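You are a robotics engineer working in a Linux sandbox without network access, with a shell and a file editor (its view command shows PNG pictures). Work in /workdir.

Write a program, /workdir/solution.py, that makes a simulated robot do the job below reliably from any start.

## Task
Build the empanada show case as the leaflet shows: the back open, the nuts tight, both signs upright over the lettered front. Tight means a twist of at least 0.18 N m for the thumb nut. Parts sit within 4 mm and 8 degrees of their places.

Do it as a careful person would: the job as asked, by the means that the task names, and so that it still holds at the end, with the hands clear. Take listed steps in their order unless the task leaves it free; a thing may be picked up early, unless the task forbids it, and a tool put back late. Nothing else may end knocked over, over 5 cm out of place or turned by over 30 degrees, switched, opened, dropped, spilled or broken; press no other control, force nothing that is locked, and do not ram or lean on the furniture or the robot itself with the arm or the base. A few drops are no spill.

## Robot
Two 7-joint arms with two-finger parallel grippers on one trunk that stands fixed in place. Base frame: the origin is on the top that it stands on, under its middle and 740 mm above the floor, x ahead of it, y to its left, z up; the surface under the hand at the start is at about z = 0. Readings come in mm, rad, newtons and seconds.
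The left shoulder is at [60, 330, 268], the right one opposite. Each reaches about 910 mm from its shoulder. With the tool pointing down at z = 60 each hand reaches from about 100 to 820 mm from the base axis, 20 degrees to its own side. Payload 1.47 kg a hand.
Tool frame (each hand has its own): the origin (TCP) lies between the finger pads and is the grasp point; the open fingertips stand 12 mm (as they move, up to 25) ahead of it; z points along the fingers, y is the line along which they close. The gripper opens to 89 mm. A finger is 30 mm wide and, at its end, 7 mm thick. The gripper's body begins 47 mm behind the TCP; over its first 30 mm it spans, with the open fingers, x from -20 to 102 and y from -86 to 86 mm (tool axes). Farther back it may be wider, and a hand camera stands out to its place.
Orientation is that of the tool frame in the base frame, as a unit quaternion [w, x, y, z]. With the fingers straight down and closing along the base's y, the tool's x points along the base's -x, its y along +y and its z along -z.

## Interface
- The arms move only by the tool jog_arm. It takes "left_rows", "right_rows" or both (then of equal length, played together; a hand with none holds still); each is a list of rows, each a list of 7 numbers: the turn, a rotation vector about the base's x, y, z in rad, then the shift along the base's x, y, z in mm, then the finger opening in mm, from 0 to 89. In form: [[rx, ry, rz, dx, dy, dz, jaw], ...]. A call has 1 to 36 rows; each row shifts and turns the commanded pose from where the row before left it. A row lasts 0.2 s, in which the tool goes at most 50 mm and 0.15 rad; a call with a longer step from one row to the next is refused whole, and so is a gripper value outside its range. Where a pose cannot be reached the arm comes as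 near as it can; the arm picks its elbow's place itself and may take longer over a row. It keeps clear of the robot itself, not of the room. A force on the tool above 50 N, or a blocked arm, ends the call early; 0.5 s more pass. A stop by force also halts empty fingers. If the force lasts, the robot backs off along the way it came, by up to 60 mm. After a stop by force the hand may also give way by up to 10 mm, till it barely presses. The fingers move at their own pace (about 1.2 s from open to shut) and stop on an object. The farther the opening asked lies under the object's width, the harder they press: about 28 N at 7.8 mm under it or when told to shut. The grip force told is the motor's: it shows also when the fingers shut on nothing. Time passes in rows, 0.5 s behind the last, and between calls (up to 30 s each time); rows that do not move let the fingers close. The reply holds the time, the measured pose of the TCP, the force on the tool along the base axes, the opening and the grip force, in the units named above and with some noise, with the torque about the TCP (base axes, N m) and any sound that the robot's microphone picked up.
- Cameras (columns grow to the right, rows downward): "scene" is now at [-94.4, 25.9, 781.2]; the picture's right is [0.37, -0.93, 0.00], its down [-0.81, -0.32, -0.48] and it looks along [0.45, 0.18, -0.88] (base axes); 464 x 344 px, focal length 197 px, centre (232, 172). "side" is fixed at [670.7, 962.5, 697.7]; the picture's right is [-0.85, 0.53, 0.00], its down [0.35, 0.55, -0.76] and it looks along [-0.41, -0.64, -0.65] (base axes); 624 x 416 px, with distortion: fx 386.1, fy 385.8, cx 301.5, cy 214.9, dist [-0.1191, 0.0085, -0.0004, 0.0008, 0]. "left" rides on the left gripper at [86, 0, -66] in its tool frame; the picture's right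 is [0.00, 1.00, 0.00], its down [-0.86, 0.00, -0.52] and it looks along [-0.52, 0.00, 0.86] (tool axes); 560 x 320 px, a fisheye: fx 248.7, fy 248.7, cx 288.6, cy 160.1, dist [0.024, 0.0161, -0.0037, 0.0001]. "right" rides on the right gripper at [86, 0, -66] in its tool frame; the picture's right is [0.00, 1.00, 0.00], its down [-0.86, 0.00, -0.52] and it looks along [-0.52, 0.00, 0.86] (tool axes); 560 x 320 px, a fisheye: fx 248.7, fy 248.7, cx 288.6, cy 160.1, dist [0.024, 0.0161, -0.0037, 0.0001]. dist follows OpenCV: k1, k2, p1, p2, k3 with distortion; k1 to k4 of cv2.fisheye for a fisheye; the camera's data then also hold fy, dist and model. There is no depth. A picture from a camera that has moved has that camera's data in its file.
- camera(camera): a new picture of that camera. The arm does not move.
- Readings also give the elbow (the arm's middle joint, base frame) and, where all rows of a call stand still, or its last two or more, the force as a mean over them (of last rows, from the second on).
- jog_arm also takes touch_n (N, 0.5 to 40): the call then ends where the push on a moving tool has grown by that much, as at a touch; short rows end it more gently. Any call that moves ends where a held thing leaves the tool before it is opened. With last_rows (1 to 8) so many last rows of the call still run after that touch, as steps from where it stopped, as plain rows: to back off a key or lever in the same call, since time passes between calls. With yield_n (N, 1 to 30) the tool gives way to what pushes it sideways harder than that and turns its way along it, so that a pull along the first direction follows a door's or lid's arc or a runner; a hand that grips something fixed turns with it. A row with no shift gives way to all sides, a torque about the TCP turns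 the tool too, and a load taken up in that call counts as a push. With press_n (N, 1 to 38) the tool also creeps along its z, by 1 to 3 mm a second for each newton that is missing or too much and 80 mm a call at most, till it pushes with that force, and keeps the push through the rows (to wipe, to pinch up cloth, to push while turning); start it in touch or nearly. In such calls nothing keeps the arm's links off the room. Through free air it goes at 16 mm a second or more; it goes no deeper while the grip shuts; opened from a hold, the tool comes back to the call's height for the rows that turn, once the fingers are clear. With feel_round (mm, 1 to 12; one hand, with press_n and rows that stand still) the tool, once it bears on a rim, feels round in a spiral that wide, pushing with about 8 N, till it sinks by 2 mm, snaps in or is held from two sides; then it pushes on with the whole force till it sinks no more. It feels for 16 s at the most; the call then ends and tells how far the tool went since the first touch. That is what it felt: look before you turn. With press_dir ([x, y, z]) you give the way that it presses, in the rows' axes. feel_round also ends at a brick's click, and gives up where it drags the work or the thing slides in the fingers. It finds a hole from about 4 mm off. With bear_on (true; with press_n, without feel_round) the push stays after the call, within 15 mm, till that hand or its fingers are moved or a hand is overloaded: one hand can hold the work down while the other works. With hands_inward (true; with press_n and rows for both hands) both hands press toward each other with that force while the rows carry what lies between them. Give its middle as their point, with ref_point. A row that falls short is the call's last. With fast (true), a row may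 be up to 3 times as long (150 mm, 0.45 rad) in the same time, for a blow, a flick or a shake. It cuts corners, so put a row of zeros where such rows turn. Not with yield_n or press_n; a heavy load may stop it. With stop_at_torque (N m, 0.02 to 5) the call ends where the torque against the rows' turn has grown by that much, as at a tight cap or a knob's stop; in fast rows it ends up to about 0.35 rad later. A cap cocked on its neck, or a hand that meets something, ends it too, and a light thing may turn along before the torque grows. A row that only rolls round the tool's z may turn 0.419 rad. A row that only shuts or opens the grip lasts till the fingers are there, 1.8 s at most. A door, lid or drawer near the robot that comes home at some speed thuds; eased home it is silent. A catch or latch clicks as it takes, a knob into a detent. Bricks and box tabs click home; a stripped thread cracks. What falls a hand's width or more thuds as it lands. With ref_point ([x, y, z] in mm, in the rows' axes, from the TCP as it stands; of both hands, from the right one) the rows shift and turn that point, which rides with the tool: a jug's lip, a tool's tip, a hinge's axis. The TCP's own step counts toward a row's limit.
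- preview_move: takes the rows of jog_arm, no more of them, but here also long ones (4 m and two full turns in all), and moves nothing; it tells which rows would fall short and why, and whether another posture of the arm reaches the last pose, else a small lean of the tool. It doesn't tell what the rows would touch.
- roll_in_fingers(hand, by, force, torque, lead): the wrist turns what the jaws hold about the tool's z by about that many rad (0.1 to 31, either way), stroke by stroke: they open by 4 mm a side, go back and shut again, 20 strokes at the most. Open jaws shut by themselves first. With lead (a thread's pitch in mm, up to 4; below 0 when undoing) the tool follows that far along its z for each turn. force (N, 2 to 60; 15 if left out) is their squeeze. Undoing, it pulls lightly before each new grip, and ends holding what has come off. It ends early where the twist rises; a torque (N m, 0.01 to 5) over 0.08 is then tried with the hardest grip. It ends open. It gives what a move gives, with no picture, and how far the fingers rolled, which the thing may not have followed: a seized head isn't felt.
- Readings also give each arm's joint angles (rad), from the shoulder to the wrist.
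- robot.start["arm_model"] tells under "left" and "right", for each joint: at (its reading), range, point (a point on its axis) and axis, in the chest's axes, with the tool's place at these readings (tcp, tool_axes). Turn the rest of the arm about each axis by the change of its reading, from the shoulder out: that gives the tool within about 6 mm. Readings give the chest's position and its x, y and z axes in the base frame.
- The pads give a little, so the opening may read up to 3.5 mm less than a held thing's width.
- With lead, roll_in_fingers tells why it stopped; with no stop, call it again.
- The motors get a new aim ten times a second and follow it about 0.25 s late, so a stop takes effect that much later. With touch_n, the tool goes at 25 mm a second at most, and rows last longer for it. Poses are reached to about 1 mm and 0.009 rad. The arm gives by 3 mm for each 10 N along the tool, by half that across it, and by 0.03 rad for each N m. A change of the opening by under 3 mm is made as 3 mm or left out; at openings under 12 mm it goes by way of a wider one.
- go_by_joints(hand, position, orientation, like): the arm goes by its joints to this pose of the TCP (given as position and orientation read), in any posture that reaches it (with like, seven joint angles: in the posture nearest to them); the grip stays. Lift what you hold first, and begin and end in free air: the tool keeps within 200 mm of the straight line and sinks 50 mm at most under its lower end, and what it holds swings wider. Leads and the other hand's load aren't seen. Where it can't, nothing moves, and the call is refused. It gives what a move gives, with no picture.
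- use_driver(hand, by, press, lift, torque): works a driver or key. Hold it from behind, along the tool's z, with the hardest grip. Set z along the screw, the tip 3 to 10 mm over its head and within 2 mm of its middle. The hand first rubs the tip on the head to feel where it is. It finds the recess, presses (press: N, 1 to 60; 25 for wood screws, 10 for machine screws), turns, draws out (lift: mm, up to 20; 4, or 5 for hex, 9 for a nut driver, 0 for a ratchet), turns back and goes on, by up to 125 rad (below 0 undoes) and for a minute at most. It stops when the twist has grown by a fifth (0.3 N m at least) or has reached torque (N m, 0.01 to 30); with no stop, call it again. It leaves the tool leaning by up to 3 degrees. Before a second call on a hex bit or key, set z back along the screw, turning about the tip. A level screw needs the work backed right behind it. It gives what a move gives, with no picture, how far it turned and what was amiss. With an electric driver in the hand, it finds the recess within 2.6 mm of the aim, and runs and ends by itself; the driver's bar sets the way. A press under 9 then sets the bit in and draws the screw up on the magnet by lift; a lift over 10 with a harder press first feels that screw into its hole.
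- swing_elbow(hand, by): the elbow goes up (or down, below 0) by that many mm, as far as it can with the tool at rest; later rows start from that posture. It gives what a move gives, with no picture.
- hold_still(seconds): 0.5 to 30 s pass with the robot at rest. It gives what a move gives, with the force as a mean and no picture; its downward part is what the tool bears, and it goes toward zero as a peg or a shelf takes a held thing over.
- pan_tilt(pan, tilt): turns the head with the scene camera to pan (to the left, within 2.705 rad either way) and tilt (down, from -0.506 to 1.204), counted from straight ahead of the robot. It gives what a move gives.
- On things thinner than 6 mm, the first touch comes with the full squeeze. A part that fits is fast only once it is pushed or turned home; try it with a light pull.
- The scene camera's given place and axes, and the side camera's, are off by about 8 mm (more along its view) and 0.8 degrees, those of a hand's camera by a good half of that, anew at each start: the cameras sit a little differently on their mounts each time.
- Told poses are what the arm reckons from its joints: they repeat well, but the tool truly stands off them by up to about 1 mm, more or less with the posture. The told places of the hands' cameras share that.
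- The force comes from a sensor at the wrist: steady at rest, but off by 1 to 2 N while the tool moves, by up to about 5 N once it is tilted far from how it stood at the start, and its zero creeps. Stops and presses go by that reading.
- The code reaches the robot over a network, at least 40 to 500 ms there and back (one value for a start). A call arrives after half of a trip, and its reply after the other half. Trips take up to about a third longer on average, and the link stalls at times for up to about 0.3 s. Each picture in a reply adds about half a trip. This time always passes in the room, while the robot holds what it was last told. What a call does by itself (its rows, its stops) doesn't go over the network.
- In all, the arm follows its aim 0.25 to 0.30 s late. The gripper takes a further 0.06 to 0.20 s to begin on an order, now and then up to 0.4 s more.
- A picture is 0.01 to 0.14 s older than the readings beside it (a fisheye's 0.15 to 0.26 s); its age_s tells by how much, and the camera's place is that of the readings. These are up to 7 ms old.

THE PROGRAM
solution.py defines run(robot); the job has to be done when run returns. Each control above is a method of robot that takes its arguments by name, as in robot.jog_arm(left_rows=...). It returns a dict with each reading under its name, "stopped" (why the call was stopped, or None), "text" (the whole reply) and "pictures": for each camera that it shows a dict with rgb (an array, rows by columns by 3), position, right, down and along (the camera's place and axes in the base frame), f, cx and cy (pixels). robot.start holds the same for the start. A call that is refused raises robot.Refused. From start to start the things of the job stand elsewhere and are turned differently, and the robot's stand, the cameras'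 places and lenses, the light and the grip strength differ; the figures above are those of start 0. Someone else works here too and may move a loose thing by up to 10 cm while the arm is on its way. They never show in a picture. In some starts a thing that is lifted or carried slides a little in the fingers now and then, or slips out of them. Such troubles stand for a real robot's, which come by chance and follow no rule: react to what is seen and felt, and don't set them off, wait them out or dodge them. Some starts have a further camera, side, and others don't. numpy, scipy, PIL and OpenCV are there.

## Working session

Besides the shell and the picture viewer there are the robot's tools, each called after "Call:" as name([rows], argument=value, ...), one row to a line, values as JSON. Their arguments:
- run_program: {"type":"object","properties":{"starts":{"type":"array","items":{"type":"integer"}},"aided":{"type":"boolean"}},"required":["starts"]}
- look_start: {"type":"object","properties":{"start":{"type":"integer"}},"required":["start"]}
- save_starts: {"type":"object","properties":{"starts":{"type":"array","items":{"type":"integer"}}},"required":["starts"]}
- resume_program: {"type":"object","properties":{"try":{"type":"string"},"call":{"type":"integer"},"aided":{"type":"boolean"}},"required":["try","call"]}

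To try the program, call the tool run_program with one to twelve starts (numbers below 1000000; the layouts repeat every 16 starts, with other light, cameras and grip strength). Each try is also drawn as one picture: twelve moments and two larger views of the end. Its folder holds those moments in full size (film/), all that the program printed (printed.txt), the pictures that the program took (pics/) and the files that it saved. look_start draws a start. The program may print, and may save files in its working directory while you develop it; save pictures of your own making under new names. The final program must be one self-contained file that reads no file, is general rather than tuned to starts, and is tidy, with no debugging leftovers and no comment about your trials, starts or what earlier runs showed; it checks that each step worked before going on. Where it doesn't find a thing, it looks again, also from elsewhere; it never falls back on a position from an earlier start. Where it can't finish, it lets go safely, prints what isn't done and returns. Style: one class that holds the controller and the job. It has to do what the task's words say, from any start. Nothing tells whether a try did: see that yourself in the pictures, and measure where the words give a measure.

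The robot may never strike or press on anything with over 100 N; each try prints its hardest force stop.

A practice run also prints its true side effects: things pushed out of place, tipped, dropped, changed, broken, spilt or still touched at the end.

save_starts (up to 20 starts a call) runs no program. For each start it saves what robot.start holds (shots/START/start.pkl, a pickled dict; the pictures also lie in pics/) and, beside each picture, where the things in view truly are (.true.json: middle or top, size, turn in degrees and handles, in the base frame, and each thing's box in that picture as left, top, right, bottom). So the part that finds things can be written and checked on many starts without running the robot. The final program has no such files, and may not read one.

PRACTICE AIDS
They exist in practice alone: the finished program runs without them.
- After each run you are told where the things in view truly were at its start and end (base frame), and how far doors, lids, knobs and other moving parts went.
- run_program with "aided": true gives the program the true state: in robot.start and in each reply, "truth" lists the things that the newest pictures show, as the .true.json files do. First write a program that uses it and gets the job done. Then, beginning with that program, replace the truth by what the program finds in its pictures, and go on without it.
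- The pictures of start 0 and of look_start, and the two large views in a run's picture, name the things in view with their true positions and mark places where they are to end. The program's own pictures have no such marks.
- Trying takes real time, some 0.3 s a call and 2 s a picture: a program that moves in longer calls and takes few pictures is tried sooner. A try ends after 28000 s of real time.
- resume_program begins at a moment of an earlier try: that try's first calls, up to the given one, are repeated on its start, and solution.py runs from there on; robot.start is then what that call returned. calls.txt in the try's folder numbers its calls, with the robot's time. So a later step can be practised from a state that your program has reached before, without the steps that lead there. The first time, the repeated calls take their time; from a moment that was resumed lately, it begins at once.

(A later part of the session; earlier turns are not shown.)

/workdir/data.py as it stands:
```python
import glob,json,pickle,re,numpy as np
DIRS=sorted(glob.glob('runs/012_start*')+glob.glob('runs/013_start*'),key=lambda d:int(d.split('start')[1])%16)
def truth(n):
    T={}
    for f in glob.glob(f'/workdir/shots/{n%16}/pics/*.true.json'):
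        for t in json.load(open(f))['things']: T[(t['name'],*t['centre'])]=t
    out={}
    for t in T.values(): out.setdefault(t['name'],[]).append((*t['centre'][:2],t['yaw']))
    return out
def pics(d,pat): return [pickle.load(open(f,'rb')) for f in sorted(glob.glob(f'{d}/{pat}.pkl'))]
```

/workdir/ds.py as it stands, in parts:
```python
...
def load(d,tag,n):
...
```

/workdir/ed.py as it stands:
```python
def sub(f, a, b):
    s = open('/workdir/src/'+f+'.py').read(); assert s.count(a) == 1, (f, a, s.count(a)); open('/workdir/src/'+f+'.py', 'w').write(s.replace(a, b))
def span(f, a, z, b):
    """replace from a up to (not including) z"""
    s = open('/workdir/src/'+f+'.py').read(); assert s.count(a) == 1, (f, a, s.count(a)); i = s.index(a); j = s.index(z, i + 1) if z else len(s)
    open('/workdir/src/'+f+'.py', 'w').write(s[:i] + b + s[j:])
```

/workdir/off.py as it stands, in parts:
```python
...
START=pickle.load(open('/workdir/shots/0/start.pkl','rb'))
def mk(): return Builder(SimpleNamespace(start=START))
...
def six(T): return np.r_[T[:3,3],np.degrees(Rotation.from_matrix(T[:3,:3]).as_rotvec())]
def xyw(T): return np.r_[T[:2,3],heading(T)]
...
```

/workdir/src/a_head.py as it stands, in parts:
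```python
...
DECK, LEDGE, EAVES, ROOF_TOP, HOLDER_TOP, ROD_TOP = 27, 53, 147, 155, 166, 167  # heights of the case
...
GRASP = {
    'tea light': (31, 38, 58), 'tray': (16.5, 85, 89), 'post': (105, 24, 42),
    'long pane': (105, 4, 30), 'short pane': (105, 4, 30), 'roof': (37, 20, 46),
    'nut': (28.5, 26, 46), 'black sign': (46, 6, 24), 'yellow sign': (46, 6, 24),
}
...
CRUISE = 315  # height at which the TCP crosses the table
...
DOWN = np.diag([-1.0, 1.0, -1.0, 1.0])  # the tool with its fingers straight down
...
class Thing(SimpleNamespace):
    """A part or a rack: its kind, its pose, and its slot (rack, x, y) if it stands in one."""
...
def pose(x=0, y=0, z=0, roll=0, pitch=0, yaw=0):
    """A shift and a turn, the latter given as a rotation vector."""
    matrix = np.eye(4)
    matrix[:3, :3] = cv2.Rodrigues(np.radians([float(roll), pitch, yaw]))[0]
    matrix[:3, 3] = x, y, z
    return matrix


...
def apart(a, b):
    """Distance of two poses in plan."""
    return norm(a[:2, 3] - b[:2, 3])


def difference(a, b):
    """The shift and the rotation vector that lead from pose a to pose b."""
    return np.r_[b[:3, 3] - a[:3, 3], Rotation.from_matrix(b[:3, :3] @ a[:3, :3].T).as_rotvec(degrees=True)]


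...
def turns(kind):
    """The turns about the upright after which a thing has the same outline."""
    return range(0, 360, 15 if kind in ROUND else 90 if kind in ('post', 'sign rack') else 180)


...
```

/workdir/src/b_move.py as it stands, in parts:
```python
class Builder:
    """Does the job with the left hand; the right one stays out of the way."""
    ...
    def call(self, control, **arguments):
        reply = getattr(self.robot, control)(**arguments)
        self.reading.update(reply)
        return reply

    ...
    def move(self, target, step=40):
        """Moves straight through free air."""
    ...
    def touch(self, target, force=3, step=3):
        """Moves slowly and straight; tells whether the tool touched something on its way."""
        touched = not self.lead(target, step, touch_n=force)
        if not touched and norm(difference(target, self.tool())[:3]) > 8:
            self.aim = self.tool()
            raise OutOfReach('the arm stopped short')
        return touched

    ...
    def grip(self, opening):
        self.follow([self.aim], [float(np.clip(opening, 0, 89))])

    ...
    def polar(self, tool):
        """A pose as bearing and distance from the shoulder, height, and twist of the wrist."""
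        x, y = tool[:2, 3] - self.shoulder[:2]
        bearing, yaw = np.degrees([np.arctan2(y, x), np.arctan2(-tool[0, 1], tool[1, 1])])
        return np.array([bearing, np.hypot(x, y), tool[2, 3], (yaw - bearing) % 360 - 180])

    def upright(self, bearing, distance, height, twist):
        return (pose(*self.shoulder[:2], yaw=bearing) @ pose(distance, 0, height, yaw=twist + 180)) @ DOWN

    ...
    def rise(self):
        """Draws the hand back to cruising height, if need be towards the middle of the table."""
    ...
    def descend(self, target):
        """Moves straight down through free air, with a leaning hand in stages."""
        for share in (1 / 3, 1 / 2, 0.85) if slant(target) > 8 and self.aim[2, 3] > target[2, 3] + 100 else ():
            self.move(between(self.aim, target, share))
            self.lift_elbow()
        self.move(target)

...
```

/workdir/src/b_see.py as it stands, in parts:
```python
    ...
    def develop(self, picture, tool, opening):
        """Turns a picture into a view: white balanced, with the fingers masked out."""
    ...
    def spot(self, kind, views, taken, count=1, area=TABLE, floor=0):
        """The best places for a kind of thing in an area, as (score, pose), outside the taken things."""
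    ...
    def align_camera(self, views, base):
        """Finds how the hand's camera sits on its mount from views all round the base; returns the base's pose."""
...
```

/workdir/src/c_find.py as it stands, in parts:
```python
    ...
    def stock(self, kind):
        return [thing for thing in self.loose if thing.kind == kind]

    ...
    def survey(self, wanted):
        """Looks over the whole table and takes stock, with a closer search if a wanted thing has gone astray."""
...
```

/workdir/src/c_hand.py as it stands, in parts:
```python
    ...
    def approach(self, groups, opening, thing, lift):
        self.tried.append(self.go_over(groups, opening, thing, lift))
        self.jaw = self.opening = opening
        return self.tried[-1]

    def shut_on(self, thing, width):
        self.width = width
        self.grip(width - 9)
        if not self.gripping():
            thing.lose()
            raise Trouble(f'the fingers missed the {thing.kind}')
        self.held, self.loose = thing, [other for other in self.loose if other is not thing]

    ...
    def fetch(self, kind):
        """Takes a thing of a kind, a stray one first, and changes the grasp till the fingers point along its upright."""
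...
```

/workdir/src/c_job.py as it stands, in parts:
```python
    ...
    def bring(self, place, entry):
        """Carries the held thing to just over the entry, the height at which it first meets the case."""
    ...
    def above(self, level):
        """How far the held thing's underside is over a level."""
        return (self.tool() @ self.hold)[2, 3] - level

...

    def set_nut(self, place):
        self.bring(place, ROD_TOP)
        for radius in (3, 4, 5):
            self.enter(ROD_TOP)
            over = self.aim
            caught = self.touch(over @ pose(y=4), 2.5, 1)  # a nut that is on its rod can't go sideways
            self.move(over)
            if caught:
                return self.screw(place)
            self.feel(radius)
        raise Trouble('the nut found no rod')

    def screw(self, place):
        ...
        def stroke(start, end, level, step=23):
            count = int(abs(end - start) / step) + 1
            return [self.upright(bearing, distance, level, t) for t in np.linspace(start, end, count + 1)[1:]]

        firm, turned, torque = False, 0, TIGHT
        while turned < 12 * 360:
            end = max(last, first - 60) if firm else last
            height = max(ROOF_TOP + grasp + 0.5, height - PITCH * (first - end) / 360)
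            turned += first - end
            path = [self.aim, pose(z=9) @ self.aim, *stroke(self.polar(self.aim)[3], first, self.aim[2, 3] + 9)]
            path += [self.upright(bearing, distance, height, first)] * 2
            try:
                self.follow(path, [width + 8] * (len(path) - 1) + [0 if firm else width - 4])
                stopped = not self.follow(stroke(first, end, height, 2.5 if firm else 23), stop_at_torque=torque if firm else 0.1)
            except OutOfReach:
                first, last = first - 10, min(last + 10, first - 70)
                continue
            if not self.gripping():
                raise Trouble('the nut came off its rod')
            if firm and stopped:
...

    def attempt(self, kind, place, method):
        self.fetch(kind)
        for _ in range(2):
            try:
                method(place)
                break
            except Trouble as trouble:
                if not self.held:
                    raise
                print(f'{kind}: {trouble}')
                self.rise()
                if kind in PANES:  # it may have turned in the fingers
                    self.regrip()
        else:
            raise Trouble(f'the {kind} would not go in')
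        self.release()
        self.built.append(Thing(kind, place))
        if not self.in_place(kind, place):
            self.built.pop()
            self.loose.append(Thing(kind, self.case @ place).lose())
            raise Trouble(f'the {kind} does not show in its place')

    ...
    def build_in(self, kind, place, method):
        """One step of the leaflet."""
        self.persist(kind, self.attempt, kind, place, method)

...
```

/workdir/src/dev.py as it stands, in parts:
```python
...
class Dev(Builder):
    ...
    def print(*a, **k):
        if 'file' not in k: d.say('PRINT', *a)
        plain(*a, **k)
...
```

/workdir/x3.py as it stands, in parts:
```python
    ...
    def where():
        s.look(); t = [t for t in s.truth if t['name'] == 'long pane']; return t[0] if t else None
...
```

```bash
cd /workdir; cat mk.sh; grep -n "def align_camera" -A32 src/b_see.py; grep -n "def develop" -A30 src/b_see.py; diff bak/040/c_job.py src/c_job.py; cat x14.py | head -60; cat runs/042_start211/pics/004_left.json; ls shots | head -30
```

```text
#!/bin/bash
# mk.sh [final | python expression for ONLY] [experiment file]
cd /workdir; cat src/a_head.py src/b_move.py src/b_see.py src/c_*.py > solution.py
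if [ "$1" != final ]; then cat src/dev.py >> solution.py; echo "ONLY = ${1:-None}" >> solution.py; [ -n "$2" ] && cat $2 >> solution.py; fi
python3 -m py_compile solution.py && wc -l solution.py
238:    def align_camera(self, views, base):
239-        """Finds how the hand's camera sits on its mount from views all round the base; returns the base's pose."""
240-        small = [pose(*axis / 10) for axis in np.eye(6)]
241-        drift = np.zeros(9 + 3 * len(views))
242-        stiffness = np.r_[np.full(9, 0.01), np.full(3 * len(views), 10.0)]
243-        wobble = drift[9:].reshape(-1, 3)  # the arm stands a little differently in each view
244-        for reach in (9, 7, 5, 3, 2, 2, 2):
245-            rows, offsets = [], []
246-            for k, view in enumerate(views):
247-                probe = self.probe(view, self.landmarks(), pose(*wobble[k]) @ base, reach)
248-                offset, found = self.peaks(probe)
249-                camera = view.told @ self.mount
250-                row = np.zeros((len(offset), len(drift)))
251-                row[:, :6] = self.slopes(probe, [camera @ inv(move) @ inv(camera) for move in small])
252-                row[:, 6:9] = self.slopes(probe, [base @ small[i] @ inv(base) for i in (0, 1, 5)])
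253-                row[:, 9 + 3 * k:12 + 3 * k] = self.slopes(probe, small[:3])
254-                rows.append(10 * row[found])
255-                offsets.append(offset[found])
256-            step = self.solve(np.vstack(rows), np.concatenate(offsets), stiffness, drift)
257-            drift += step
258-            self.mount = self.mount @ pose(*step[:6])
259-            base = base @ pose(step[6], step[7], yaw=step[8])
260-        return base
4:    def develop(self, picture, tool, opening):
5-        """Turns a picture into a view: white balanced, with the fingers masked out."""
6-        axes = Rotation.from_matrix(np.array([picture[k] for k in ('right', 'down', 'along')], float).T)
7-        view = SimpleNamespace(told=pose(*picture['position']), tool=tool, lens=picture, tints=None)
8-        view.told[:3, :3] = axes.as_matrix()
9-        rgb = picture['rgb'].astype(np.float32)
10-        rows, columns = np.indices(rgb.shape[:2])
11-        view.free = (np.hypot(columns - picture['cx'], rows - picture['cy']) < 1.08 * picture['f']).astype(np.uint8)
12-        view.free[:3] = view.free[-3:] = view.free[:, :3] = view.free[:, -3:] = 0
13-        tip, gap = fingertip(opening) + 1, opening / 2 - 1
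14-        for side in (1, -1):
15-            for depths, thickness in (((tip - 16, tip), 10), ((tip - 45, tip - 10), 18), ((-60, tip - 38), 46)):
16-                self.hide(view, at(tool, block((-17, gap, depths[0]), (17, gap + thickness, depths[1]), 9) * [1, side, 1]))
17-        if self.white is None:
18-            pixels = rgb[view.free > 0][::7]
19-            level = pixels.max(1)
20-            self.white = np.median(pixels[(level > np.median(level)) & (pixels.min(1) > 0.65 * level)], 0)
21-        view.rgb = rgb * (160 / self.white).astype(np.float32)
22-        return view
23-
24-    def hide(self, view, points):
25-        hull = cv2.convexHull(np.round(self.project(view, points)).astype(np.int32))
26-        cv2.fillConvexPoly(view.free, hull, 0)
27-
28-    def project(self, view, points):
29-        camera = view.told @ self.mount
30-        local = (points - camera[:3, 3]) @ camera[:3, :3]
31-        radius = np.hypot(local[..., 0], local[..., 1]) + 1e-9
32-        angle, lens = np.arctan2(radius, local[..., 2]), view.lens
33-        scale = angle * np.polyval([*lens['dist'][::-1], 1], angle ** 2) / radius
34-        return local[..., :2] * scale[..., None] * [lens['f'], lens['fy']] + [lens['cx'], lens['cy']]
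WALL = 1450
def job(s):
    s.use('right'); s.travel(s.upright(-65, 470, CRUISE + 85, 35)); s.use('left')
    steps = list(Builder.steps(s)); n = s.layout(); rng = np.random.default_rng(n + 500)
    def back(kind):
        s.fetch(kind); s.set_down()
    def lay(xy):
        nut = min(s.stock('nut'), key=lambda t: s.cramped(t.where, t) + 99 * t.astray)
        s.grasps = lambda t: (rim_pinches('nut', t.where, -60, 5),)
        try: s.take(nut)
        finally: del s.grasps
        x, y = -s.hold[2, :2] / norm(s.hold[2, :2])
        rest = pose(z=13, roll=90 * y, pitch=-90 * x) @ pose(z=-6.5)
        if xy is None: s.set_down(); nut.lose(); return
        raised = pose(z=max(0, 1 - at(rest @ inv(s.hold), hand_points(26))[:, 2].min()))
        tool = s.go_over([[raised @ pose(*p, yaw=t) @ rest @ inv(s.hold) for t in range(0, 360, 10)] for p in xy if s.room(np.array([[*p, 10.]])) > 25], 46)
        s.descend(pose(z=45) @ tool)
        with suppress(OutOfReach): s.touch(pose(z=-20) @ tool, 2, 4)
        s.loose.append(Thing('nut', s.aim @ s.hold).lose())
        with suppress(OutOfReach): s.release()
        s.clear_hand()
    if n in (7, 13, 9):
        for k in (3, 4, 5, 6): s.build_in(*steps[k])
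    elif n in (14, 0):
        s.survey('long pane'); rack = s.stock('pane rack')[0].where; x, y = rack[:2, 3]
        kind = 'long pane'; s.persist(kind, s.fetch, kind)
        s.travel(pose(*((x - 60, y + 150) - s.aim[:2, 3])) @ s.aim); s.move(pose(z=-150) @ s.aim @ pose(roll=20.))
        s.drop = 0
        with suppress(Trouble): s.follow([s.aim] * 4)
        s.drop = None; s.clear_hand(); s.survey(kind); s.persist(kind, back, kind); print('OK', kind)
    else:
        s.survey('nut')
        for cycle in range(2):
            if s.reading['time'] > 450: break
            s.say('===== lay')
            if n % 2:
                lay([(158, 320), (148, 280), (160, 350), (175, 320)]); s.survey('nut')
            else:
                lay(None); s.survey('nut')
                for nut in [t for t in s.stock('nut') if slant(t.where) > 45][:1]:
                    want = heading(pose(yaw=np.degrees(np.arctan2(nut.where[1, 2], nut.where[0, 2])) + float(rng.choice([20, 35, 50, 70]))))
                    s.cost = lambda tool, *a: Builder.cost(s, tool, *a) + abs((heading(tool) - want + 90) % 180 - 90) * 5 + abs(slant(tool) - 30) * 5 * (not s.held)
                    s.say('===== haul', nut.where[:3, 2], want)
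                    try: s.haul(nut)
                    finally: del s.cost
                    s.clear_hand(); s.survey('nut')
            s.persist('nut', back, 'nut'); print('OK nut')
Dev.run = job
0
1
10
11
12
13
14
15
2
3
4
5
6
7
8
9diff: bak/040/c_job.py: No such file or directory
cat: runs/042_start211/pics/004_left.json: No such file or directory
```

```bash
cd /workdir; python3 - <<'E'
for s,a,b in ((203,560,680),(205,560,700)):
    L=[l.split() for l in open(f'runs/042_start{s}/calls.txt')]
    out=[];prev=0
    for l in L:
        n,t,name=int(l[0]),float(l[1]),l[3]
        if a<n<b: out.append(f"{n}:{name[:1]}{t-prev:.1f}")
        prev=t
    print(s,' '.join(out))
E
cat off.py | head -50
```

```text
203 561:j2.0 562:h1.4 563:c0.5 564:j4.1 565:j1.4 566:j1.5 567:j2.0 568:j5.2 569:j5.5 570:j7.1 571:j4.4 572:j5.8 573:j4.4 574:j5.9 575:j5.6 576:j6.9 577:j4.8 578:j6.2 579:j5.5 580:j6.8 581:j4.4 582:j4.7 583:j5.2 584:j1.5 585:j1.4 586:j1.6 587:h1.4 588:c0.5 589:g3.7 590:p0.4 591:h1.4 592:c0.5 593:j2.6 594:h1.4 595:c0.4 596:j1.5 597:j2.5 598:g3.9 599:h1.5 600:c0.4 601:g3.0 602:h1.4 603:c0.5 604:g3.8 605:h1.5 606:c0.4 607:g3.8 608:h1.5 609:c0.4 610:g2.1 611:h1.5 612:c0.4 613:g3.1 614:h1.5 615:c0.4 616:g2.7 617:h1.5 618:c0.4 619:j11.5 620:g5.0 621:h1.5 622:c0.4 623:g2.4 624:h1.5 625:c0.5 626:g2.2 627:h1.4 628:c0.5 629:g2.1 630:h1.5 631:c0.4 632:g2.1 633:h1.4 634:c0.4 635:g2.3 636:h1.4 637:c0.5 638:g2.2 639:h1.5 640:c0.4 641:g2.5 642:h1.4 643:c0.5 644:g21.4 645:p0.5 646:h1.4 647:c0.5 648:j2.6 649:h1.5 650:c0.4 651:j1.4 652:j2.0 653:j2.5 654:j1.8 655:j2.3 656:j3.0 657:p0.5 658:h1.4 659:c0.5 660:j2.0 661:h1.4 662:c0.5 663:j1.5 664:j2.6 665:h1.6 666:c0.5 667:j2.1 668:j1.4 669:j1.2 670:j3.4 671:j2.1 672:j5.1 673:j2.7 674:j4.9 675:j2.2 676:j4.5 677:j2.6 678:j4.3 679:j2.6
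205 561:c0.1 562:j2.1 563:h1.1 564:c0.1 565:j0.9 566:j1.6 567:j1.5 568:j1.4 569:j2.1 570:j2.3 571:p0.1 572:h1.1 573:c0.1 574:j1.4 575:h1.1 576:c0.1 577:j1.0 578:j2.1 579:h1.1 580:c0.1 581:j1.5 582:h1.1 583:c0.1 584:j2.7 585:j1.1 586:j1.2 587:j0.9 588:j5.0 589:j3.7 590:j5.7 591:j4.9 592:j6.1 593:j4.9 594:j6.4 595:j4.4 596:j5.7 597:j4.0 598:j6.0 599:j4.0 600:j6.0 601:j2.7 602:j4.2 603:j3.8 604:j1.5 605:j1.0 606:j2.0 607:h1.1 608:c0.1 609:g4.6 610:p0.1 611:h1.1 612:c0.0 613:j2.2 614:h1.1 615:c0.1 616:j0.9 617:j1.6 618:j2.0 619:j1.4 620:j2.1 621:j2.5 622:p0.1 623:h1.1 624:c0.1 625:j1.4 626:h1.1 627:c0.1 628:j1.0 629:j2.3 630:j1.0 631:j0.9 632:j3.4 633:j2.2 634:j4.6 635:j3.0 636:j4.8 637:j2.2 638:j4.7 639:j1.8 640:j4.4 641:j2.2 642:j4.3 643:j2.6 644:j4.3 645:j1.8 646:j4.8 647:j1.8 648:j4.8 649:j2.2 650:j4.6 651:j1.9 652:j4.6 653:j2.2 654:j4.8 655:j2.2 656:j4.6 657:j2.7 658:j4.5 659:j1.9 660:j4.4 661:j2.6 662:j4.6 663:j1.8 664:j4.8 665:j1.8 666:j4.6 667:j2.7 668:j1.3 669:j1.4 670:g3.4 671:h1.1 672:c0.1 673:g2.6 674:h1.1 675:c0.1 676:g3.3 677:h1.1 678:c0.1 679:g3.3 680:h1.1 681:c0.1 682:g2.3 683:h1.1 684:c0.1 685:g3.4 686:h1.1 687:c0.1 688:g2.3 689:h1.1 690:c0.1 691:j23.1 692:g4.6 693:h1.1 694:c0.1 695:g1.9 696:h1.1 697:c0.2 698:g1.6 699:h1.1
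import os; os.environ["OPENBLAS_NUM_THREADS"]="1"
import sys,time; sys.path.insert(0,'/workdir')
exec(''.join(open('/workdir/src/%s.py'%n).read() for n in ('a_head','b_move','b_see','c_find','c_hand','c_job')))
from data import *
from eng import save
np.set_printoptions(precision=2,suppress=True,linewidth=220)
START=pickle.load(open('/workdir/shots/0/start.pkl','rb'))
def mk(): return Builder(SimpleNamespace(start=START))
def dv(s,p):
    T=pose(*p['tool'][0]); T[:3,:3]=p['tool'][1]; return s.develop(p,T,p['width'])
def six(T): return np.r_[T[:3,3],np.degrees(Rotation.from_matrix(T[:3,:3]).as_rotvec())]
def xyw(T): return np.r_[T[:2,3],heading(T)]
def draw(s,v,items,sc=2,crop=None):
    im=cv2.resize(np.clip(v.rgb*(0.7+0.4*v.free[...,None]),0,255).astype(np.uint8),None,fx=sc,fy=sc,interpolation=cv2.INTER_CUBIC); c=np.array(im.shape[1::-1])/2
    for kind,T in items:
        p=s.probe(v,kind,T,2)
        if not len(p.points): continue
        o,f=s.peaks(p); c=((p.pixels.min(0)+p.pixels.max(0))/2+.5)*sc
        for u,oo,ff in zip(p.pixels,o,f): cv2.circle(im,tuple(int(round(a)) for a in (u+.5)*sc-.5),1,(0,255,0) if ff and abs(oo)<1 else (255,0,255),-1)
    if crop: im=cv2.getRectSubPix(im,(crop,crop),tuple(map(float,c)))
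    return im[::-1,::-1].copy()
class Run:
    def __init__(r,d):
        r.d=glob.glob('/workdir/runs/'+d)[0]; r.views,r.fits=pickle.load(open(r.d+'/log.pkl','rb')); r.s=mk(); r.s.mount=r.fits[-1]['mount']; r.s.white=r.fits[-1]['white']
    def view(r,i,mask=False):
        m=r.views[i]; v=r.s.develop(dict(m['lens'],rgb=cv2.imread(r.d+'/v%03d.png'%i)[:,:,::-1]),m['tool'],m['width']); v.index=i
        if mask and m['held']: r.s.mask_held(v,*m['held'])
        return v
    def refit(r,k,**o):
        f={**r.fits[k],**o}; return r.s.fit(f.get('parts',f['kind']),f['guess'],[r.view(i,f['frame'] is None) for i in f['views']],f['doubt'],f['frame'])
    def show(r,k,sc=2,crop=None,again=False,which=-1):
        f=r.fits[k]; w,q=r.refit(k) if again else (f['where'],f['q'])
        im=draw(r.s,r.view(f['views'][which],f['frame'] is None),[(f.get('parts',f['kind']),w)],sc,crop); cv2.putText(im,'%s #%d %s %.2f'%(r.d.split('start')[1],k,f['kind'],q),(4,14),0,.5,(0,255,255),1); return im
def terr(r,f,w):
    from types import SimpleNamespace as N
    NAMES = {'roof': 'show case roof', 'tray': 'warming tray', 'tea light': 'tea light', 'nut': 'thumb nut', 'post': 'slotted post','base': 'show case base', 'black sign': 'black flavour sign', 'yellow sign': 'yellow flavour sign','long pane': 'long pane', 'short pane': 'short pane'}
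    T=[t for i in f['views'] for t in r.views[i]['truth'] if t['name']==NAMES.get(f['kind'])]
    if not T: return None
    t=min(T,key=lambda t:norm(t['centre'][:2]-w[:2,3])); return np.r_[w[:2,3]-t['centre'][:2],(heading(w)-t['yaw']+45)%90-45]
def resid(r,k,w=None):
    f=r.fits[k]; w=r.refit(k)[0] if w is None else w; out=[]
    for i in f['views']:
        p=r.s.probe(r.view(i,f['frame'] is None),f.get('parts',f['kind']),w,3); o,fo=r.s.peaks(p)
        if len(o): out.append(np.c_[at(inv(w),p.points),o,fo,p.contrast.max(1),norm(p.points-p.view.told[:3,3],axis=1)/250])
    return np.vstack(out)
def state(r,k):
    S=pickle.load(open(r.d+'/states.pkl','rb'))
    if k is None: return S
    x=S[k]; s=r.s; s.case=x['case']; s.loose=[Thing(*t) for t in x['loose']]; s.built=[Thing(*t) for t in x['built']]; s.mount=x['mount']
    return x['kind'],[r.view(i) for i in x['views']],x['area']
```

```bash
cd /workdir; ls bak bak/040 bak/040/*; diff runs/040_start150/solution.py runs/042_start211/solution.py | grep -v "^<.*s\.\(say\|log\)" | head -150
```

```text
bak:
017
019
029
030
033
035
038
039
040
042
src_015

bak/040:
src

bak/040/src:
a_head.py
b_move.py
b_see.py
c_find.py
c_hand.py
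c_job.py
dev.py
55a56
> UPPER_ARM, FOREARM = 298, 351
88a90,94
>     def lose(self):
>         """Marks it as astray, so that the next survey looks closely for it."""
>         self.where, self.slot = pose(z=1) @ self.where, None
>         return self
> 
492c498
<                 self.loose.append(Thing(kind, pose(z=1) @ self.aim @ self.hold))
---
>                 self.loose.append(Thing(kind, self.aim @ self.hold).lose())
658,660c664,669
<         reach = norm(self.wrist(tool)[1] - self.shoulder)
<         twist = abs(self.polar(tool)[3])
<         return max(0, 165 - reach) + max(0, reach - 630) * 2 + max(0, twist - 140) + 40 * (twist > 165)
---
>         bend = self.wrist(tool)[1] - self.shoulder
>         reach, flat, twist = norm(bend), norm(bend[:2]), abs(self.polar(tool)[3])
>         crook = np.arccos(np.clip((reach ** 2 + FOREARM ** 2 - UPPER_ARM ** 2) / (2 * reach * FOREARM), -1, 1))
>         fold = np.degrees(np.arctan2(bend[2], flat) - crook - np.arctan2(tool[2, 2], tool[:2, 2] @ bend[:2] / flat))
>         return (max(0, 165 - reach) + max(0, reach - 630) * 2 + max(0, twist - 140) + 40 * (twist > 165)
>                 + max(0, 25 - fold))  # a straight wrist can't follow well
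1025,1026c1034,1039
<         for thing in before:
<             if thing.astray and thing.kind == wanted:
---
>         lost = [thing for thing in before if thing.astray and thing.kind == wanted]
>         for thing in self.stock(wanted) if lost else ():  # from afar, one on its side may pass for an upright one
>             if not thing.slot and all(other.astray or apart(other.where, thing.where) > 10 for other in before):
>                 self.seek(wanted, thing.where)
>         for thing in lost:
>             if self.missing(wanted) > 0:
1155a1169,1170
>             if kind == 'nut':
>                 thing.lose()
1208c1223
<             thing.slot = None
---
>             thing.lose()
1222c1237,1243
<         tool = self.approach([*groups, shallow], opening, thing, lift)
---
>         try:
>             tool = self.approach([*groups, shallow], opening, thing, lift)
>         except OutOfReach:
>             if kind not in ROUND or slant(thing.where) < 45:
>                 raise
>             self.haul(thing)
>             raise Trouble(f'the {kind} lay too awkwardly to be taken at once')
1234c1255
<             thing.slot = None
---
>             thing.lose()
1245a1267,1281
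>     def haul(self, thing):
>         """Brings a round thing that lies on its rim out into the open, however it turns between the fingers."""
>         kind = thing.kind
>         upright = pose(*middle(kind, thing.where)[:3, 3] - [0, 0, SIZE[kind][0] - 3])
>         tool = self.approach(self.grasps(Thing(kind, upright)), GRASP[kind][2], thing, 0)
>         self.descend(tool @ pose(z=-45))
>         if not self.touch(tool, 5, 5):
>             self.grip(0)
>         if 5 < self.read('width') < self.opening - 5:
>             self.shut_on(thing, self.read('width'))
>             self.hold = inv(tool) @ upright
>             self.rise()
>             self.set_down()
>         thing.lose()
> 
1277c1313
<             if rubs(stops) < len(plate) / 2 and min(costs) < 100:
---
>             if rubs(stops) < len(plate) / 2 and min(costs) < 70:
1291,1293c1327,1329
<         if not self.follow([where @ grasp for where in route], press_n=6):
<             raise Trouble(f'the {pane.kind} would not slide')
<         pane.where = rested(pane.kind, route[-1] @ inv(start) @ pane.where, 40)
---
>         with suppress(OutOfReach):
>             self.follow([where @ grasp for where in route], press_n=6)
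>         pane.where = rested(pane.kind, self.aim @ inv(start @ grasp) @ pane.where, 40)
1294a1331,1332
>         if apart(self.aim, route[-1]) > 10:
>             raise Trouble(f'the {pane.kind} would not slide')
1370,1371c1408,1410
<     def cramped(self, spot, ignore=None):
<         """How ill a spot on the table suits an upright hand, also once the case stands at its full height."""
---
>     def cramped(self, place, ignore=None):
>         """How ill a place on the table suits an upright hand, also once the case stands at its full height."""
>         spot = pose(*place[:2, 3])
1378,1382c1417,1425
<         """Two groups of poses on open patches of the table: the best are near the hand, and out of the panes' way."""
<         def suits(spot):
<             if self.room(at(middle(kind, spot), block(-halves(kind), halves(kind), 15))) < 12:
<                 return False
<             return rest[2, 2] > 0.7 or any(self.cost(tool, 60) < 45 for tool in self.grasps(Thing(kind, spot))[0])
---
>         """Groups of poses on open patches of the table.
> 
>         The best are near the hand and out of the panes' way, and leave room to right a thing that isn't upright.
>         """
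>         def clear(spot):
>             return self.room(at(middle(kind, spot), block(-halves(kind), halves(kind), 15))) > 12
> 
>         def handy(spot):
>             return any(self.strain(tool) < 25 and self.cost(tool, 60) < 45 for tool in self.grasps(Thing(kind, spot))[0])
1386,1387c1429,1431
<         return [list(filter(suits, [spot @ pose(yaw=turn) @ rest for spot in group for turn in range(0, 360, 45)]))
<                 for group in (spots[:4], spots[4:60:3])]
---
>         near, far = (list(filter(clear, [spot @ pose(yaw=turn) @ rest for spot in group for turn in range(0, 360, 45)]))
>                      for group in (spots[:4], spots[4:60:3]))
>         return (near, far) if rest[2, 2] > 0.7 else (list(filter(handy, near)), list(filter(handy, far)), near + far)
1395c1439
<             nuts = [nut for nut in self.stock('nut') if nut.astray or self.cramped(nut.where, nut) > 20]
---
>             nuts = [nut for nut in self.stock('nut') if self.cramped(nut.where, nut) > 20]
1507,1508c1551,1552
<         self.settle(DECK, [pose(roll=-lean * y, pitch=lean * x, yaw=turn)
<                            for lean, turn in ((0.6, 0), (0.6, 2), (0.6, -2), (1.1, 0), (-0.5, 0))])
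---
>         nudges = (1, 0.5, 0), (2, 0.5, 0), (1, 0.6, 2), (1, 0.6, -2), (0, 1.1, 0), (-1, -0.5, 0)
>         self.settle(DECK, [pose(shift * x, shift * y, 0, -lean * y, lean * x, turn) for shift, lean, turn in nudges])
1671c1715
<             self.loose.append(Thing(kind, pose(z=1) @ self.case @ place))
---
>             self.loose.append(Thing(kind, self.case @ place).lose())
1677c1721
<         for again in range(6):
---
>         for again in range(8):
1726,1923d1769
< 
< 
< # ======================================================================== development wrapper
< import pickle, time, traceback
< np.set_printoptions(precision=1, suppress=True, linewidth=250)
< ALLROUND = lambda s: False; WALL = 5400; PROBE = False
< NAMES = {'roof': 'show case roof', 'tray': 'warming tray', 'tea light': 'tea light', 'nut': 'thumb nut', 'post': 'slotted post',
<          'base': 'show case base', 'black sign': 'black flavour sign', 'yellow sign': 'yellow flavour sign',
<          'long pane': 'long pane', 'short pane': 'short pane'}
< 
< 
< class Dev(Builder):
<     def __init__(s, robot):
<         super().__init__(robot)
< 
<     def say(s, *a):
```

```bash
cd /workdir; ls runs/042_start211/pics | head -30 | tr '\n' ' '; cat runs/042_start211/pics/$(ls runs/042_start211/pics | grep json | grep left | sed -n 2p); python3 - <<'E'
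from ed import *
sub('c_job', """    def set_nut(self, place):
        self.bring(place, ROD_TOP)
""", """    def regain(self, place):
        \"\"\"Grips a nut that a mishap has left on the rod at a place; tells whether there is one.\"\"\"
        seat = self.case @ place
        nut = next((nut for nut in self.stock('nut') if apart(nut.where, seat) < 6), None)
        if nut:
            height, width, opening = GRASP['nut']
            nut.where = pose(z=np.clip(nut.where[2, 3] - ROOF_TOP, 0, 8)) @ seat
            tool = self.approach([[nut.where @ pose(z=height, yaw=turn) @ DOWN for turn in turns('nut')]], opening, nut, 0)
            self.descend(tool @ pose(z=-30))
            self.touch(tool, 5, 5)
            self.shut_on(nut, width)
            self.hold = inv(tool) @ nut.where
        return bool(nut)

    def set_nut(self, place):
        if self.above(ROD_TOP) > 5:
            self.bring(place, ROD_TOP)
""")
sub('c_job', """            path = [self.aim, pose(z=9) @ self.aim, *stroke(self.polar(self.aim)[3], first, self.aim[2, 3] + 9)]
            path += [self.upright(bearing, distance, height, first)] * 2
""", """            _, _, level, twist = self.polar(pose(z=9) @ self.aim)
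            path = [self.aim, self.upright(bearing, distance, level, twist)]  # long rows must roll and do nothing else
            path += stroke(twist, first, level) + [self.upright(bearing, distance, height, first)] * 2
""")
sub('c_job', """    def attempt(self, kind, place, method):
        self.fetch(kind)
""", """    def attempt(self, kind, place, method):
        if kind != 'nut' or not self.regain(place):
            self.fetch(kind)
""")
E
grep -n "def turns" -A8 src/a_head.py; grep -n "def rested" -A22 src/a_head.py
```

```text
000_left.json 000_left.png 000_right.json 000_right.png 000_scene.json 000_scene.png 000_side.json 000_side.png 005_left.json 005_left.png 009_left.json 009_left.png 012_left.json 012_left.png 016_left.json 016_left.png 020_left.json 020_left.png 024_left.json 024_left.png 027_left.json 027_left.png 031_left.json 031_left.png 036_left.json 036_left.png 041_left.json 041_left.png 045_left.json 045_left.png {"position": [470.9, 560.5, 452.2], "right": [0.0003, -1.0, -0.0049], "down": [-0.9455, -0.0019, 0.3256], "along": [-0.3256, 0.0045, -0.9455], "f": 248.7, "cx": 288.6, "cy": 160.1, "fy": 248.7, "dist": [0.024, 0.0161, -0.0037, 0.0001], "model": "fisheye", "age_s": 0.19}158:def turns(kind):
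159-    """The turns about the upright after which a thing has the same outline."""
160-    return range(0, 360, 15 if kind in ROUND else 90 if kind in ('post', 'sign rack') else 180)
161-
162-
163-def ramp(value, zero, one):
164-    return np.clip((value - zero) / (one - zero), 0, 1)
165-
166-
209:def rested(kind, where, slack):
210-    """A pose made level and put on the table, where that raises or lowers no corner by more than the slack."""
211-    centre = middle(kind, where)
212-    axis = abs(centre[2, :3]).argmax()
213-    x, y, _ = np.degrees(centre[:3, axis] * np.sign(centre[2, axis]))
214-    level = pose(*centre[:3, 3], roll=y, pitch=-x) @ pose(*-centre[:3, 3]) @ centre
215-    if abs(at(level, corners(kind)) - at(centre, corners(kind)))[:, 2].max() > slack:
216-        return where
217-    if level[2, 3] < halves(kind)[axis] + slack:
218-        level[2, 3] = halves(kind)[axis]
219-    return level @ pose(z=-halves(kind)[2])
220-
221-
222-def pinches(kind, where, leans):
223-    """Tool poses that take a post or a sign by its flanks near its top, leaning by some angles from its upright.
224-
225-    One corner of the fingertips reaches nearly across the thing. A post has two tops.
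226-    """
227-    if kind == 'post':
228-        height, depth, tip, ends, sides = 98, 9, 25, (where, flipped(kind, where)), turns(kind)
229-    else:
230-        height, depth, tip, ends, sides = 37, 2.5, 21.5, (where,), (90, 270)
231-    return [end @ pose(z=height, yaw=turn) @ pose(-side * depth, pitch=side * lean) @ pose(15 * side, 0, tip) @ DOWN
```

```bash
cd /workdir; cat > t_mount.py <<'E'
from off import *
import json
d='runs/042_start211/pics/'
files=sorted(f for f in os.listdir(d) if f.endswith('left.json'))[1:12]
s=mk()
N=pose(86,0,-66); N[:3,:3]=Rotation.from_matrix(np.array([[0,1,0],[-.857,0,-.515],[-.515,0,.857]]).T).as_matrix()
views=[]
for f in files:
    p=json.load(open(d+f)); p['rgb']=cv2.imread(d+f[:-4]+'png')[:,:,::-1]
    T=pose(*p['position']); T[:3,:3]=Rotation.from_matrix(np.array([p[k] for k in ('right','down','along')]).T).as_matrix()
    views.append(s.develop(p,T@inv(N),88.8))
score,base=s.spot('base',views[:7],[])[0]
base = base @ pose(yaw=180 * (base[:2, 1] @ base[:2, 3] < 0))
case=s.align_camera(views,base)
print(score,xyw(case),six(s.mount),s.white)
open('x15_data.py','w').write('MOUNT=np.array(%r)\nCASE=np.array(%r)\nWHITE=np.array(%r)\nMODEL=%r\n'%(s.mount.tolist(),case.tolist(),s.white.tolist(),json.loads(json.dumps(START['arm_model'],default=lambda a:a.tolist()))))
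E
python3 t_mount.py
cat > x15_body.py <<'E'
WALL = 1500
plain_run = run
def run(robot):
    print({k: v for k, v in robot.start.items() if k not in ('pictures', 'truth', 'arm_model')}['text'])
    robot.start.setdefault('arm_model', MODEL)
    plain_run(robot)
def job(s):
    s.mount, s.case, s.white = MOUNT, CASE, WHITE
    steps = list(Builder.steps(s))
    s.built = [Thing(kind, place) for kind, place, _ in steps[:11]]
    s.width, s.opening, s.jaw = 26, 46, 22
    t = s.tool(); seat = s.case @ steps[11][1]
    b, d, _, _ = s.polar(seat); _, _, z, tw = s.polar(t)
    print('off the upright pose', difference(s.upright(b, d, z, tw), t).round(2).tolist(), 'twist', tw)
    s.grip(46); s.move(s.aim @ pose(z=-30), 15); s.rise()
    home = s.upright(b, d, CRUISE, 0); s.move(home)
    def tryrow(change):
        try: s.robot.jog_arm(left_rows=[np.r_[change, 46].tolist(), np.r_[-np.array(change), 46].tolist()]); return 'ok'
        except s.robot.Refused as e: return 'no'
    print('shift x', [(k, tryrow([0, 0, .4, k, 0, 0])) for k in (0, .5, 1, 1.5, 1.9, 2.1, 3, 5)])
    print('shift z', [(k, tryrow([0, 0, .4, 0, 0, k])) for k in (1, 1.9, 2.1, 3)])
    print('tilt', [(k, tryrow([np.radians(k), 0, .4, 0, 0, 0])) for k in (.1, .3, .5, .8, 1.1, 1.5, 2, 3)])
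    s.call('hold_still', seconds=0.5); s.aim = s.tool()
    s.survey('nut')
    for step in steps[11:13]: s.build_in(*step)
Dev.run = job
E
cat x15_data.py x15_body.py > x15.py; ./mk.sh None x15.py
```

```text
0.6346768736839294 [373.96 225.83 -81.52] [ 0.85 -3.48  5.37 -0.31  0.31  0.22] [204. 199. 186.]
1979 solution.py
```

Call:
resume_program(try="042_start211", call=532, aided=true)

```text
start 211: the program ran to its end; ended at 1354 s after 185 calls; force stops 0; side effects: none; picture: runs/043_start211/film.png
truly, at the start (base frame, mm): show case base middle [374.0, 225.0, 84.0], turned -81.0 degrees; tea light middle [297.0, 13.0, 8.0], turned -105.0 degrees; tea light middle [426.0, 59.0, 8.0], turned -94.0 degrees; warming tray middle [394.0, -77.0, 10.0], turned -86.0 degrees; slotted post middle [217.0, -14.0, 68.0], turned -88.0 degrees; slotted post middle [219.0, -74.0, 68.0], turned -88.0 degrees; slotted post middle [220.0, -134.0, 68.0], turned -88.0 degrees; slotted post middle [222.0, -194.0, 68.0], turned -88.0 degrees; long pane middle [221.0, 528.0, 67.0], turned -99.0 degrees; short pane middle [169.0, 490.0, 67.0], turned -99.0 degrees; short pane middle [139.0, 586.0, 67.0], turned -99.0 degrees; show case roof middle [425.0, 509.0, 17.0], turned -105.0 degrees; black flavour sign middle [130.0, 95.0, 30.0], turned -67.0 degrees; yellow flavour sign middle [174.0, 114.0, 30.0], turned -67.0 degrees; thumb nut middle [135.0, 270.0, 7.0], turned -103.0 degrees; thumb nut middle [157.0, 322.0, 7.0], turned -100.0 degrees
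truly, at the end (base frame, mm): show case base middle [374.0, 225.0, 84.0], turned -82.0 degrees; tea light middle [377.0, 198.0, 35.0], turned -7.0 degrees; tea light middle [371.0, 252.0, 35.0], turned -101.0 degrees; warming tray middle [375.0, 225.0, 63.0], turned -82.0 degrees; slotted post middle [327.0, 117.0, 87.0], turned -79.0 degrees; slotted post middle [450.0, 134.0, 87.0], turned -82.0 degrees; slotted post middle [421.0, 334.0, 87.0], turned -83.0 degrees; slotted post middle [298.0, 318.0, 87.0], turned 8.0 degrees; long pane middle [313.0, 218.0, 86.0], turned 98.0 degrees; short pane middle [359.0, 326.0, 86.0], turned -172.0 degrees; short pane middle [389.0, 126.0, 86.0], turned 8.0 degrees; show case roof middle [375.0, 226.0, 164.0], turned -82.0 degrees; black flavour sign middle [130.0, 95.0, 30.0], turned -67.0 degrees; yellow flavour sign middle [174.0, 114.0, 30.0], turned -67.0 degrees; thumb nut middle [331.0, -180.0, 7.0], turned -13.0 degrees; thumb nut middle [449.0, 133.0, 161.0], turned 46.0 degrees
time: 992.6
left_position: [326.8, 116.3, 183.2]
left_orientation: [0.002, 0.722, -0.692, -0.001]
left_ft_force: [0.4, 1.8, -0.2]
left_torque: [0.15, 0.1, -0.13]
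left_width: 25.2
left_gripper_force: 10.9
left_joint angles: [0.515, -0.386, 0.15, 2.552, 0.073, 0.976, -0.916]
left_elbow: [2.1, 354.0, 558.9]
right_position: [259.5, -755.9, 399.5]
right_orientation: [-0.003, 0.966, -0.259, 0.0]
right_ft_force: [-0.4, -0.8, -0.3]
right_torque: [0.11, -0.06, 0.0]
right_width: 88.8
right_gripper_force: 0.0
right_joint angles: [-0.946, 0.009, -0.19, 1.538, 0.005, 1.6, -0.613]
right_elbow: [83.9, -380.1, 560.9]
left joints allow a turn about the tool's z of: [2.269, -4.712]
chest position: [-0.0, -0.1, 268.0]
chest axes: [[1.0, 0.0, 0.0], [0.0, 1.0, 0.0], [0.0, 0.0, 1.0]]
head pan, tilt: [0.473, 1.042]
stopped in row 12 (left hand): the torque grew by the amount asked; the commanded pose is now the measured one
off the upright pose [-0.87, 0.5, 0.0, -0.09, 0.24, -0.03] twist -48.88855196720124
shift x [(0, 'ok'), (0.5, 'ok'), (1, 'ok'), (1.5, 'ok'), (1.9, 'ok'), (2.1, 'no'), (3, 'no'), (5, 'no')]
shift z [(1, 'ok'), (1.9, 'ok'), (2.1, 'no'), (3, 'no')]
tilt [(0.1, 'ok'), (0.3, 'ok'), (0.5, 'ok'), (0.8, 'ok'), (1.1, 'ok'), (1.5, 'ok'), (2, 'ok'), (3, 'ok')]
built 13
end 1354.0 ['nut']
```

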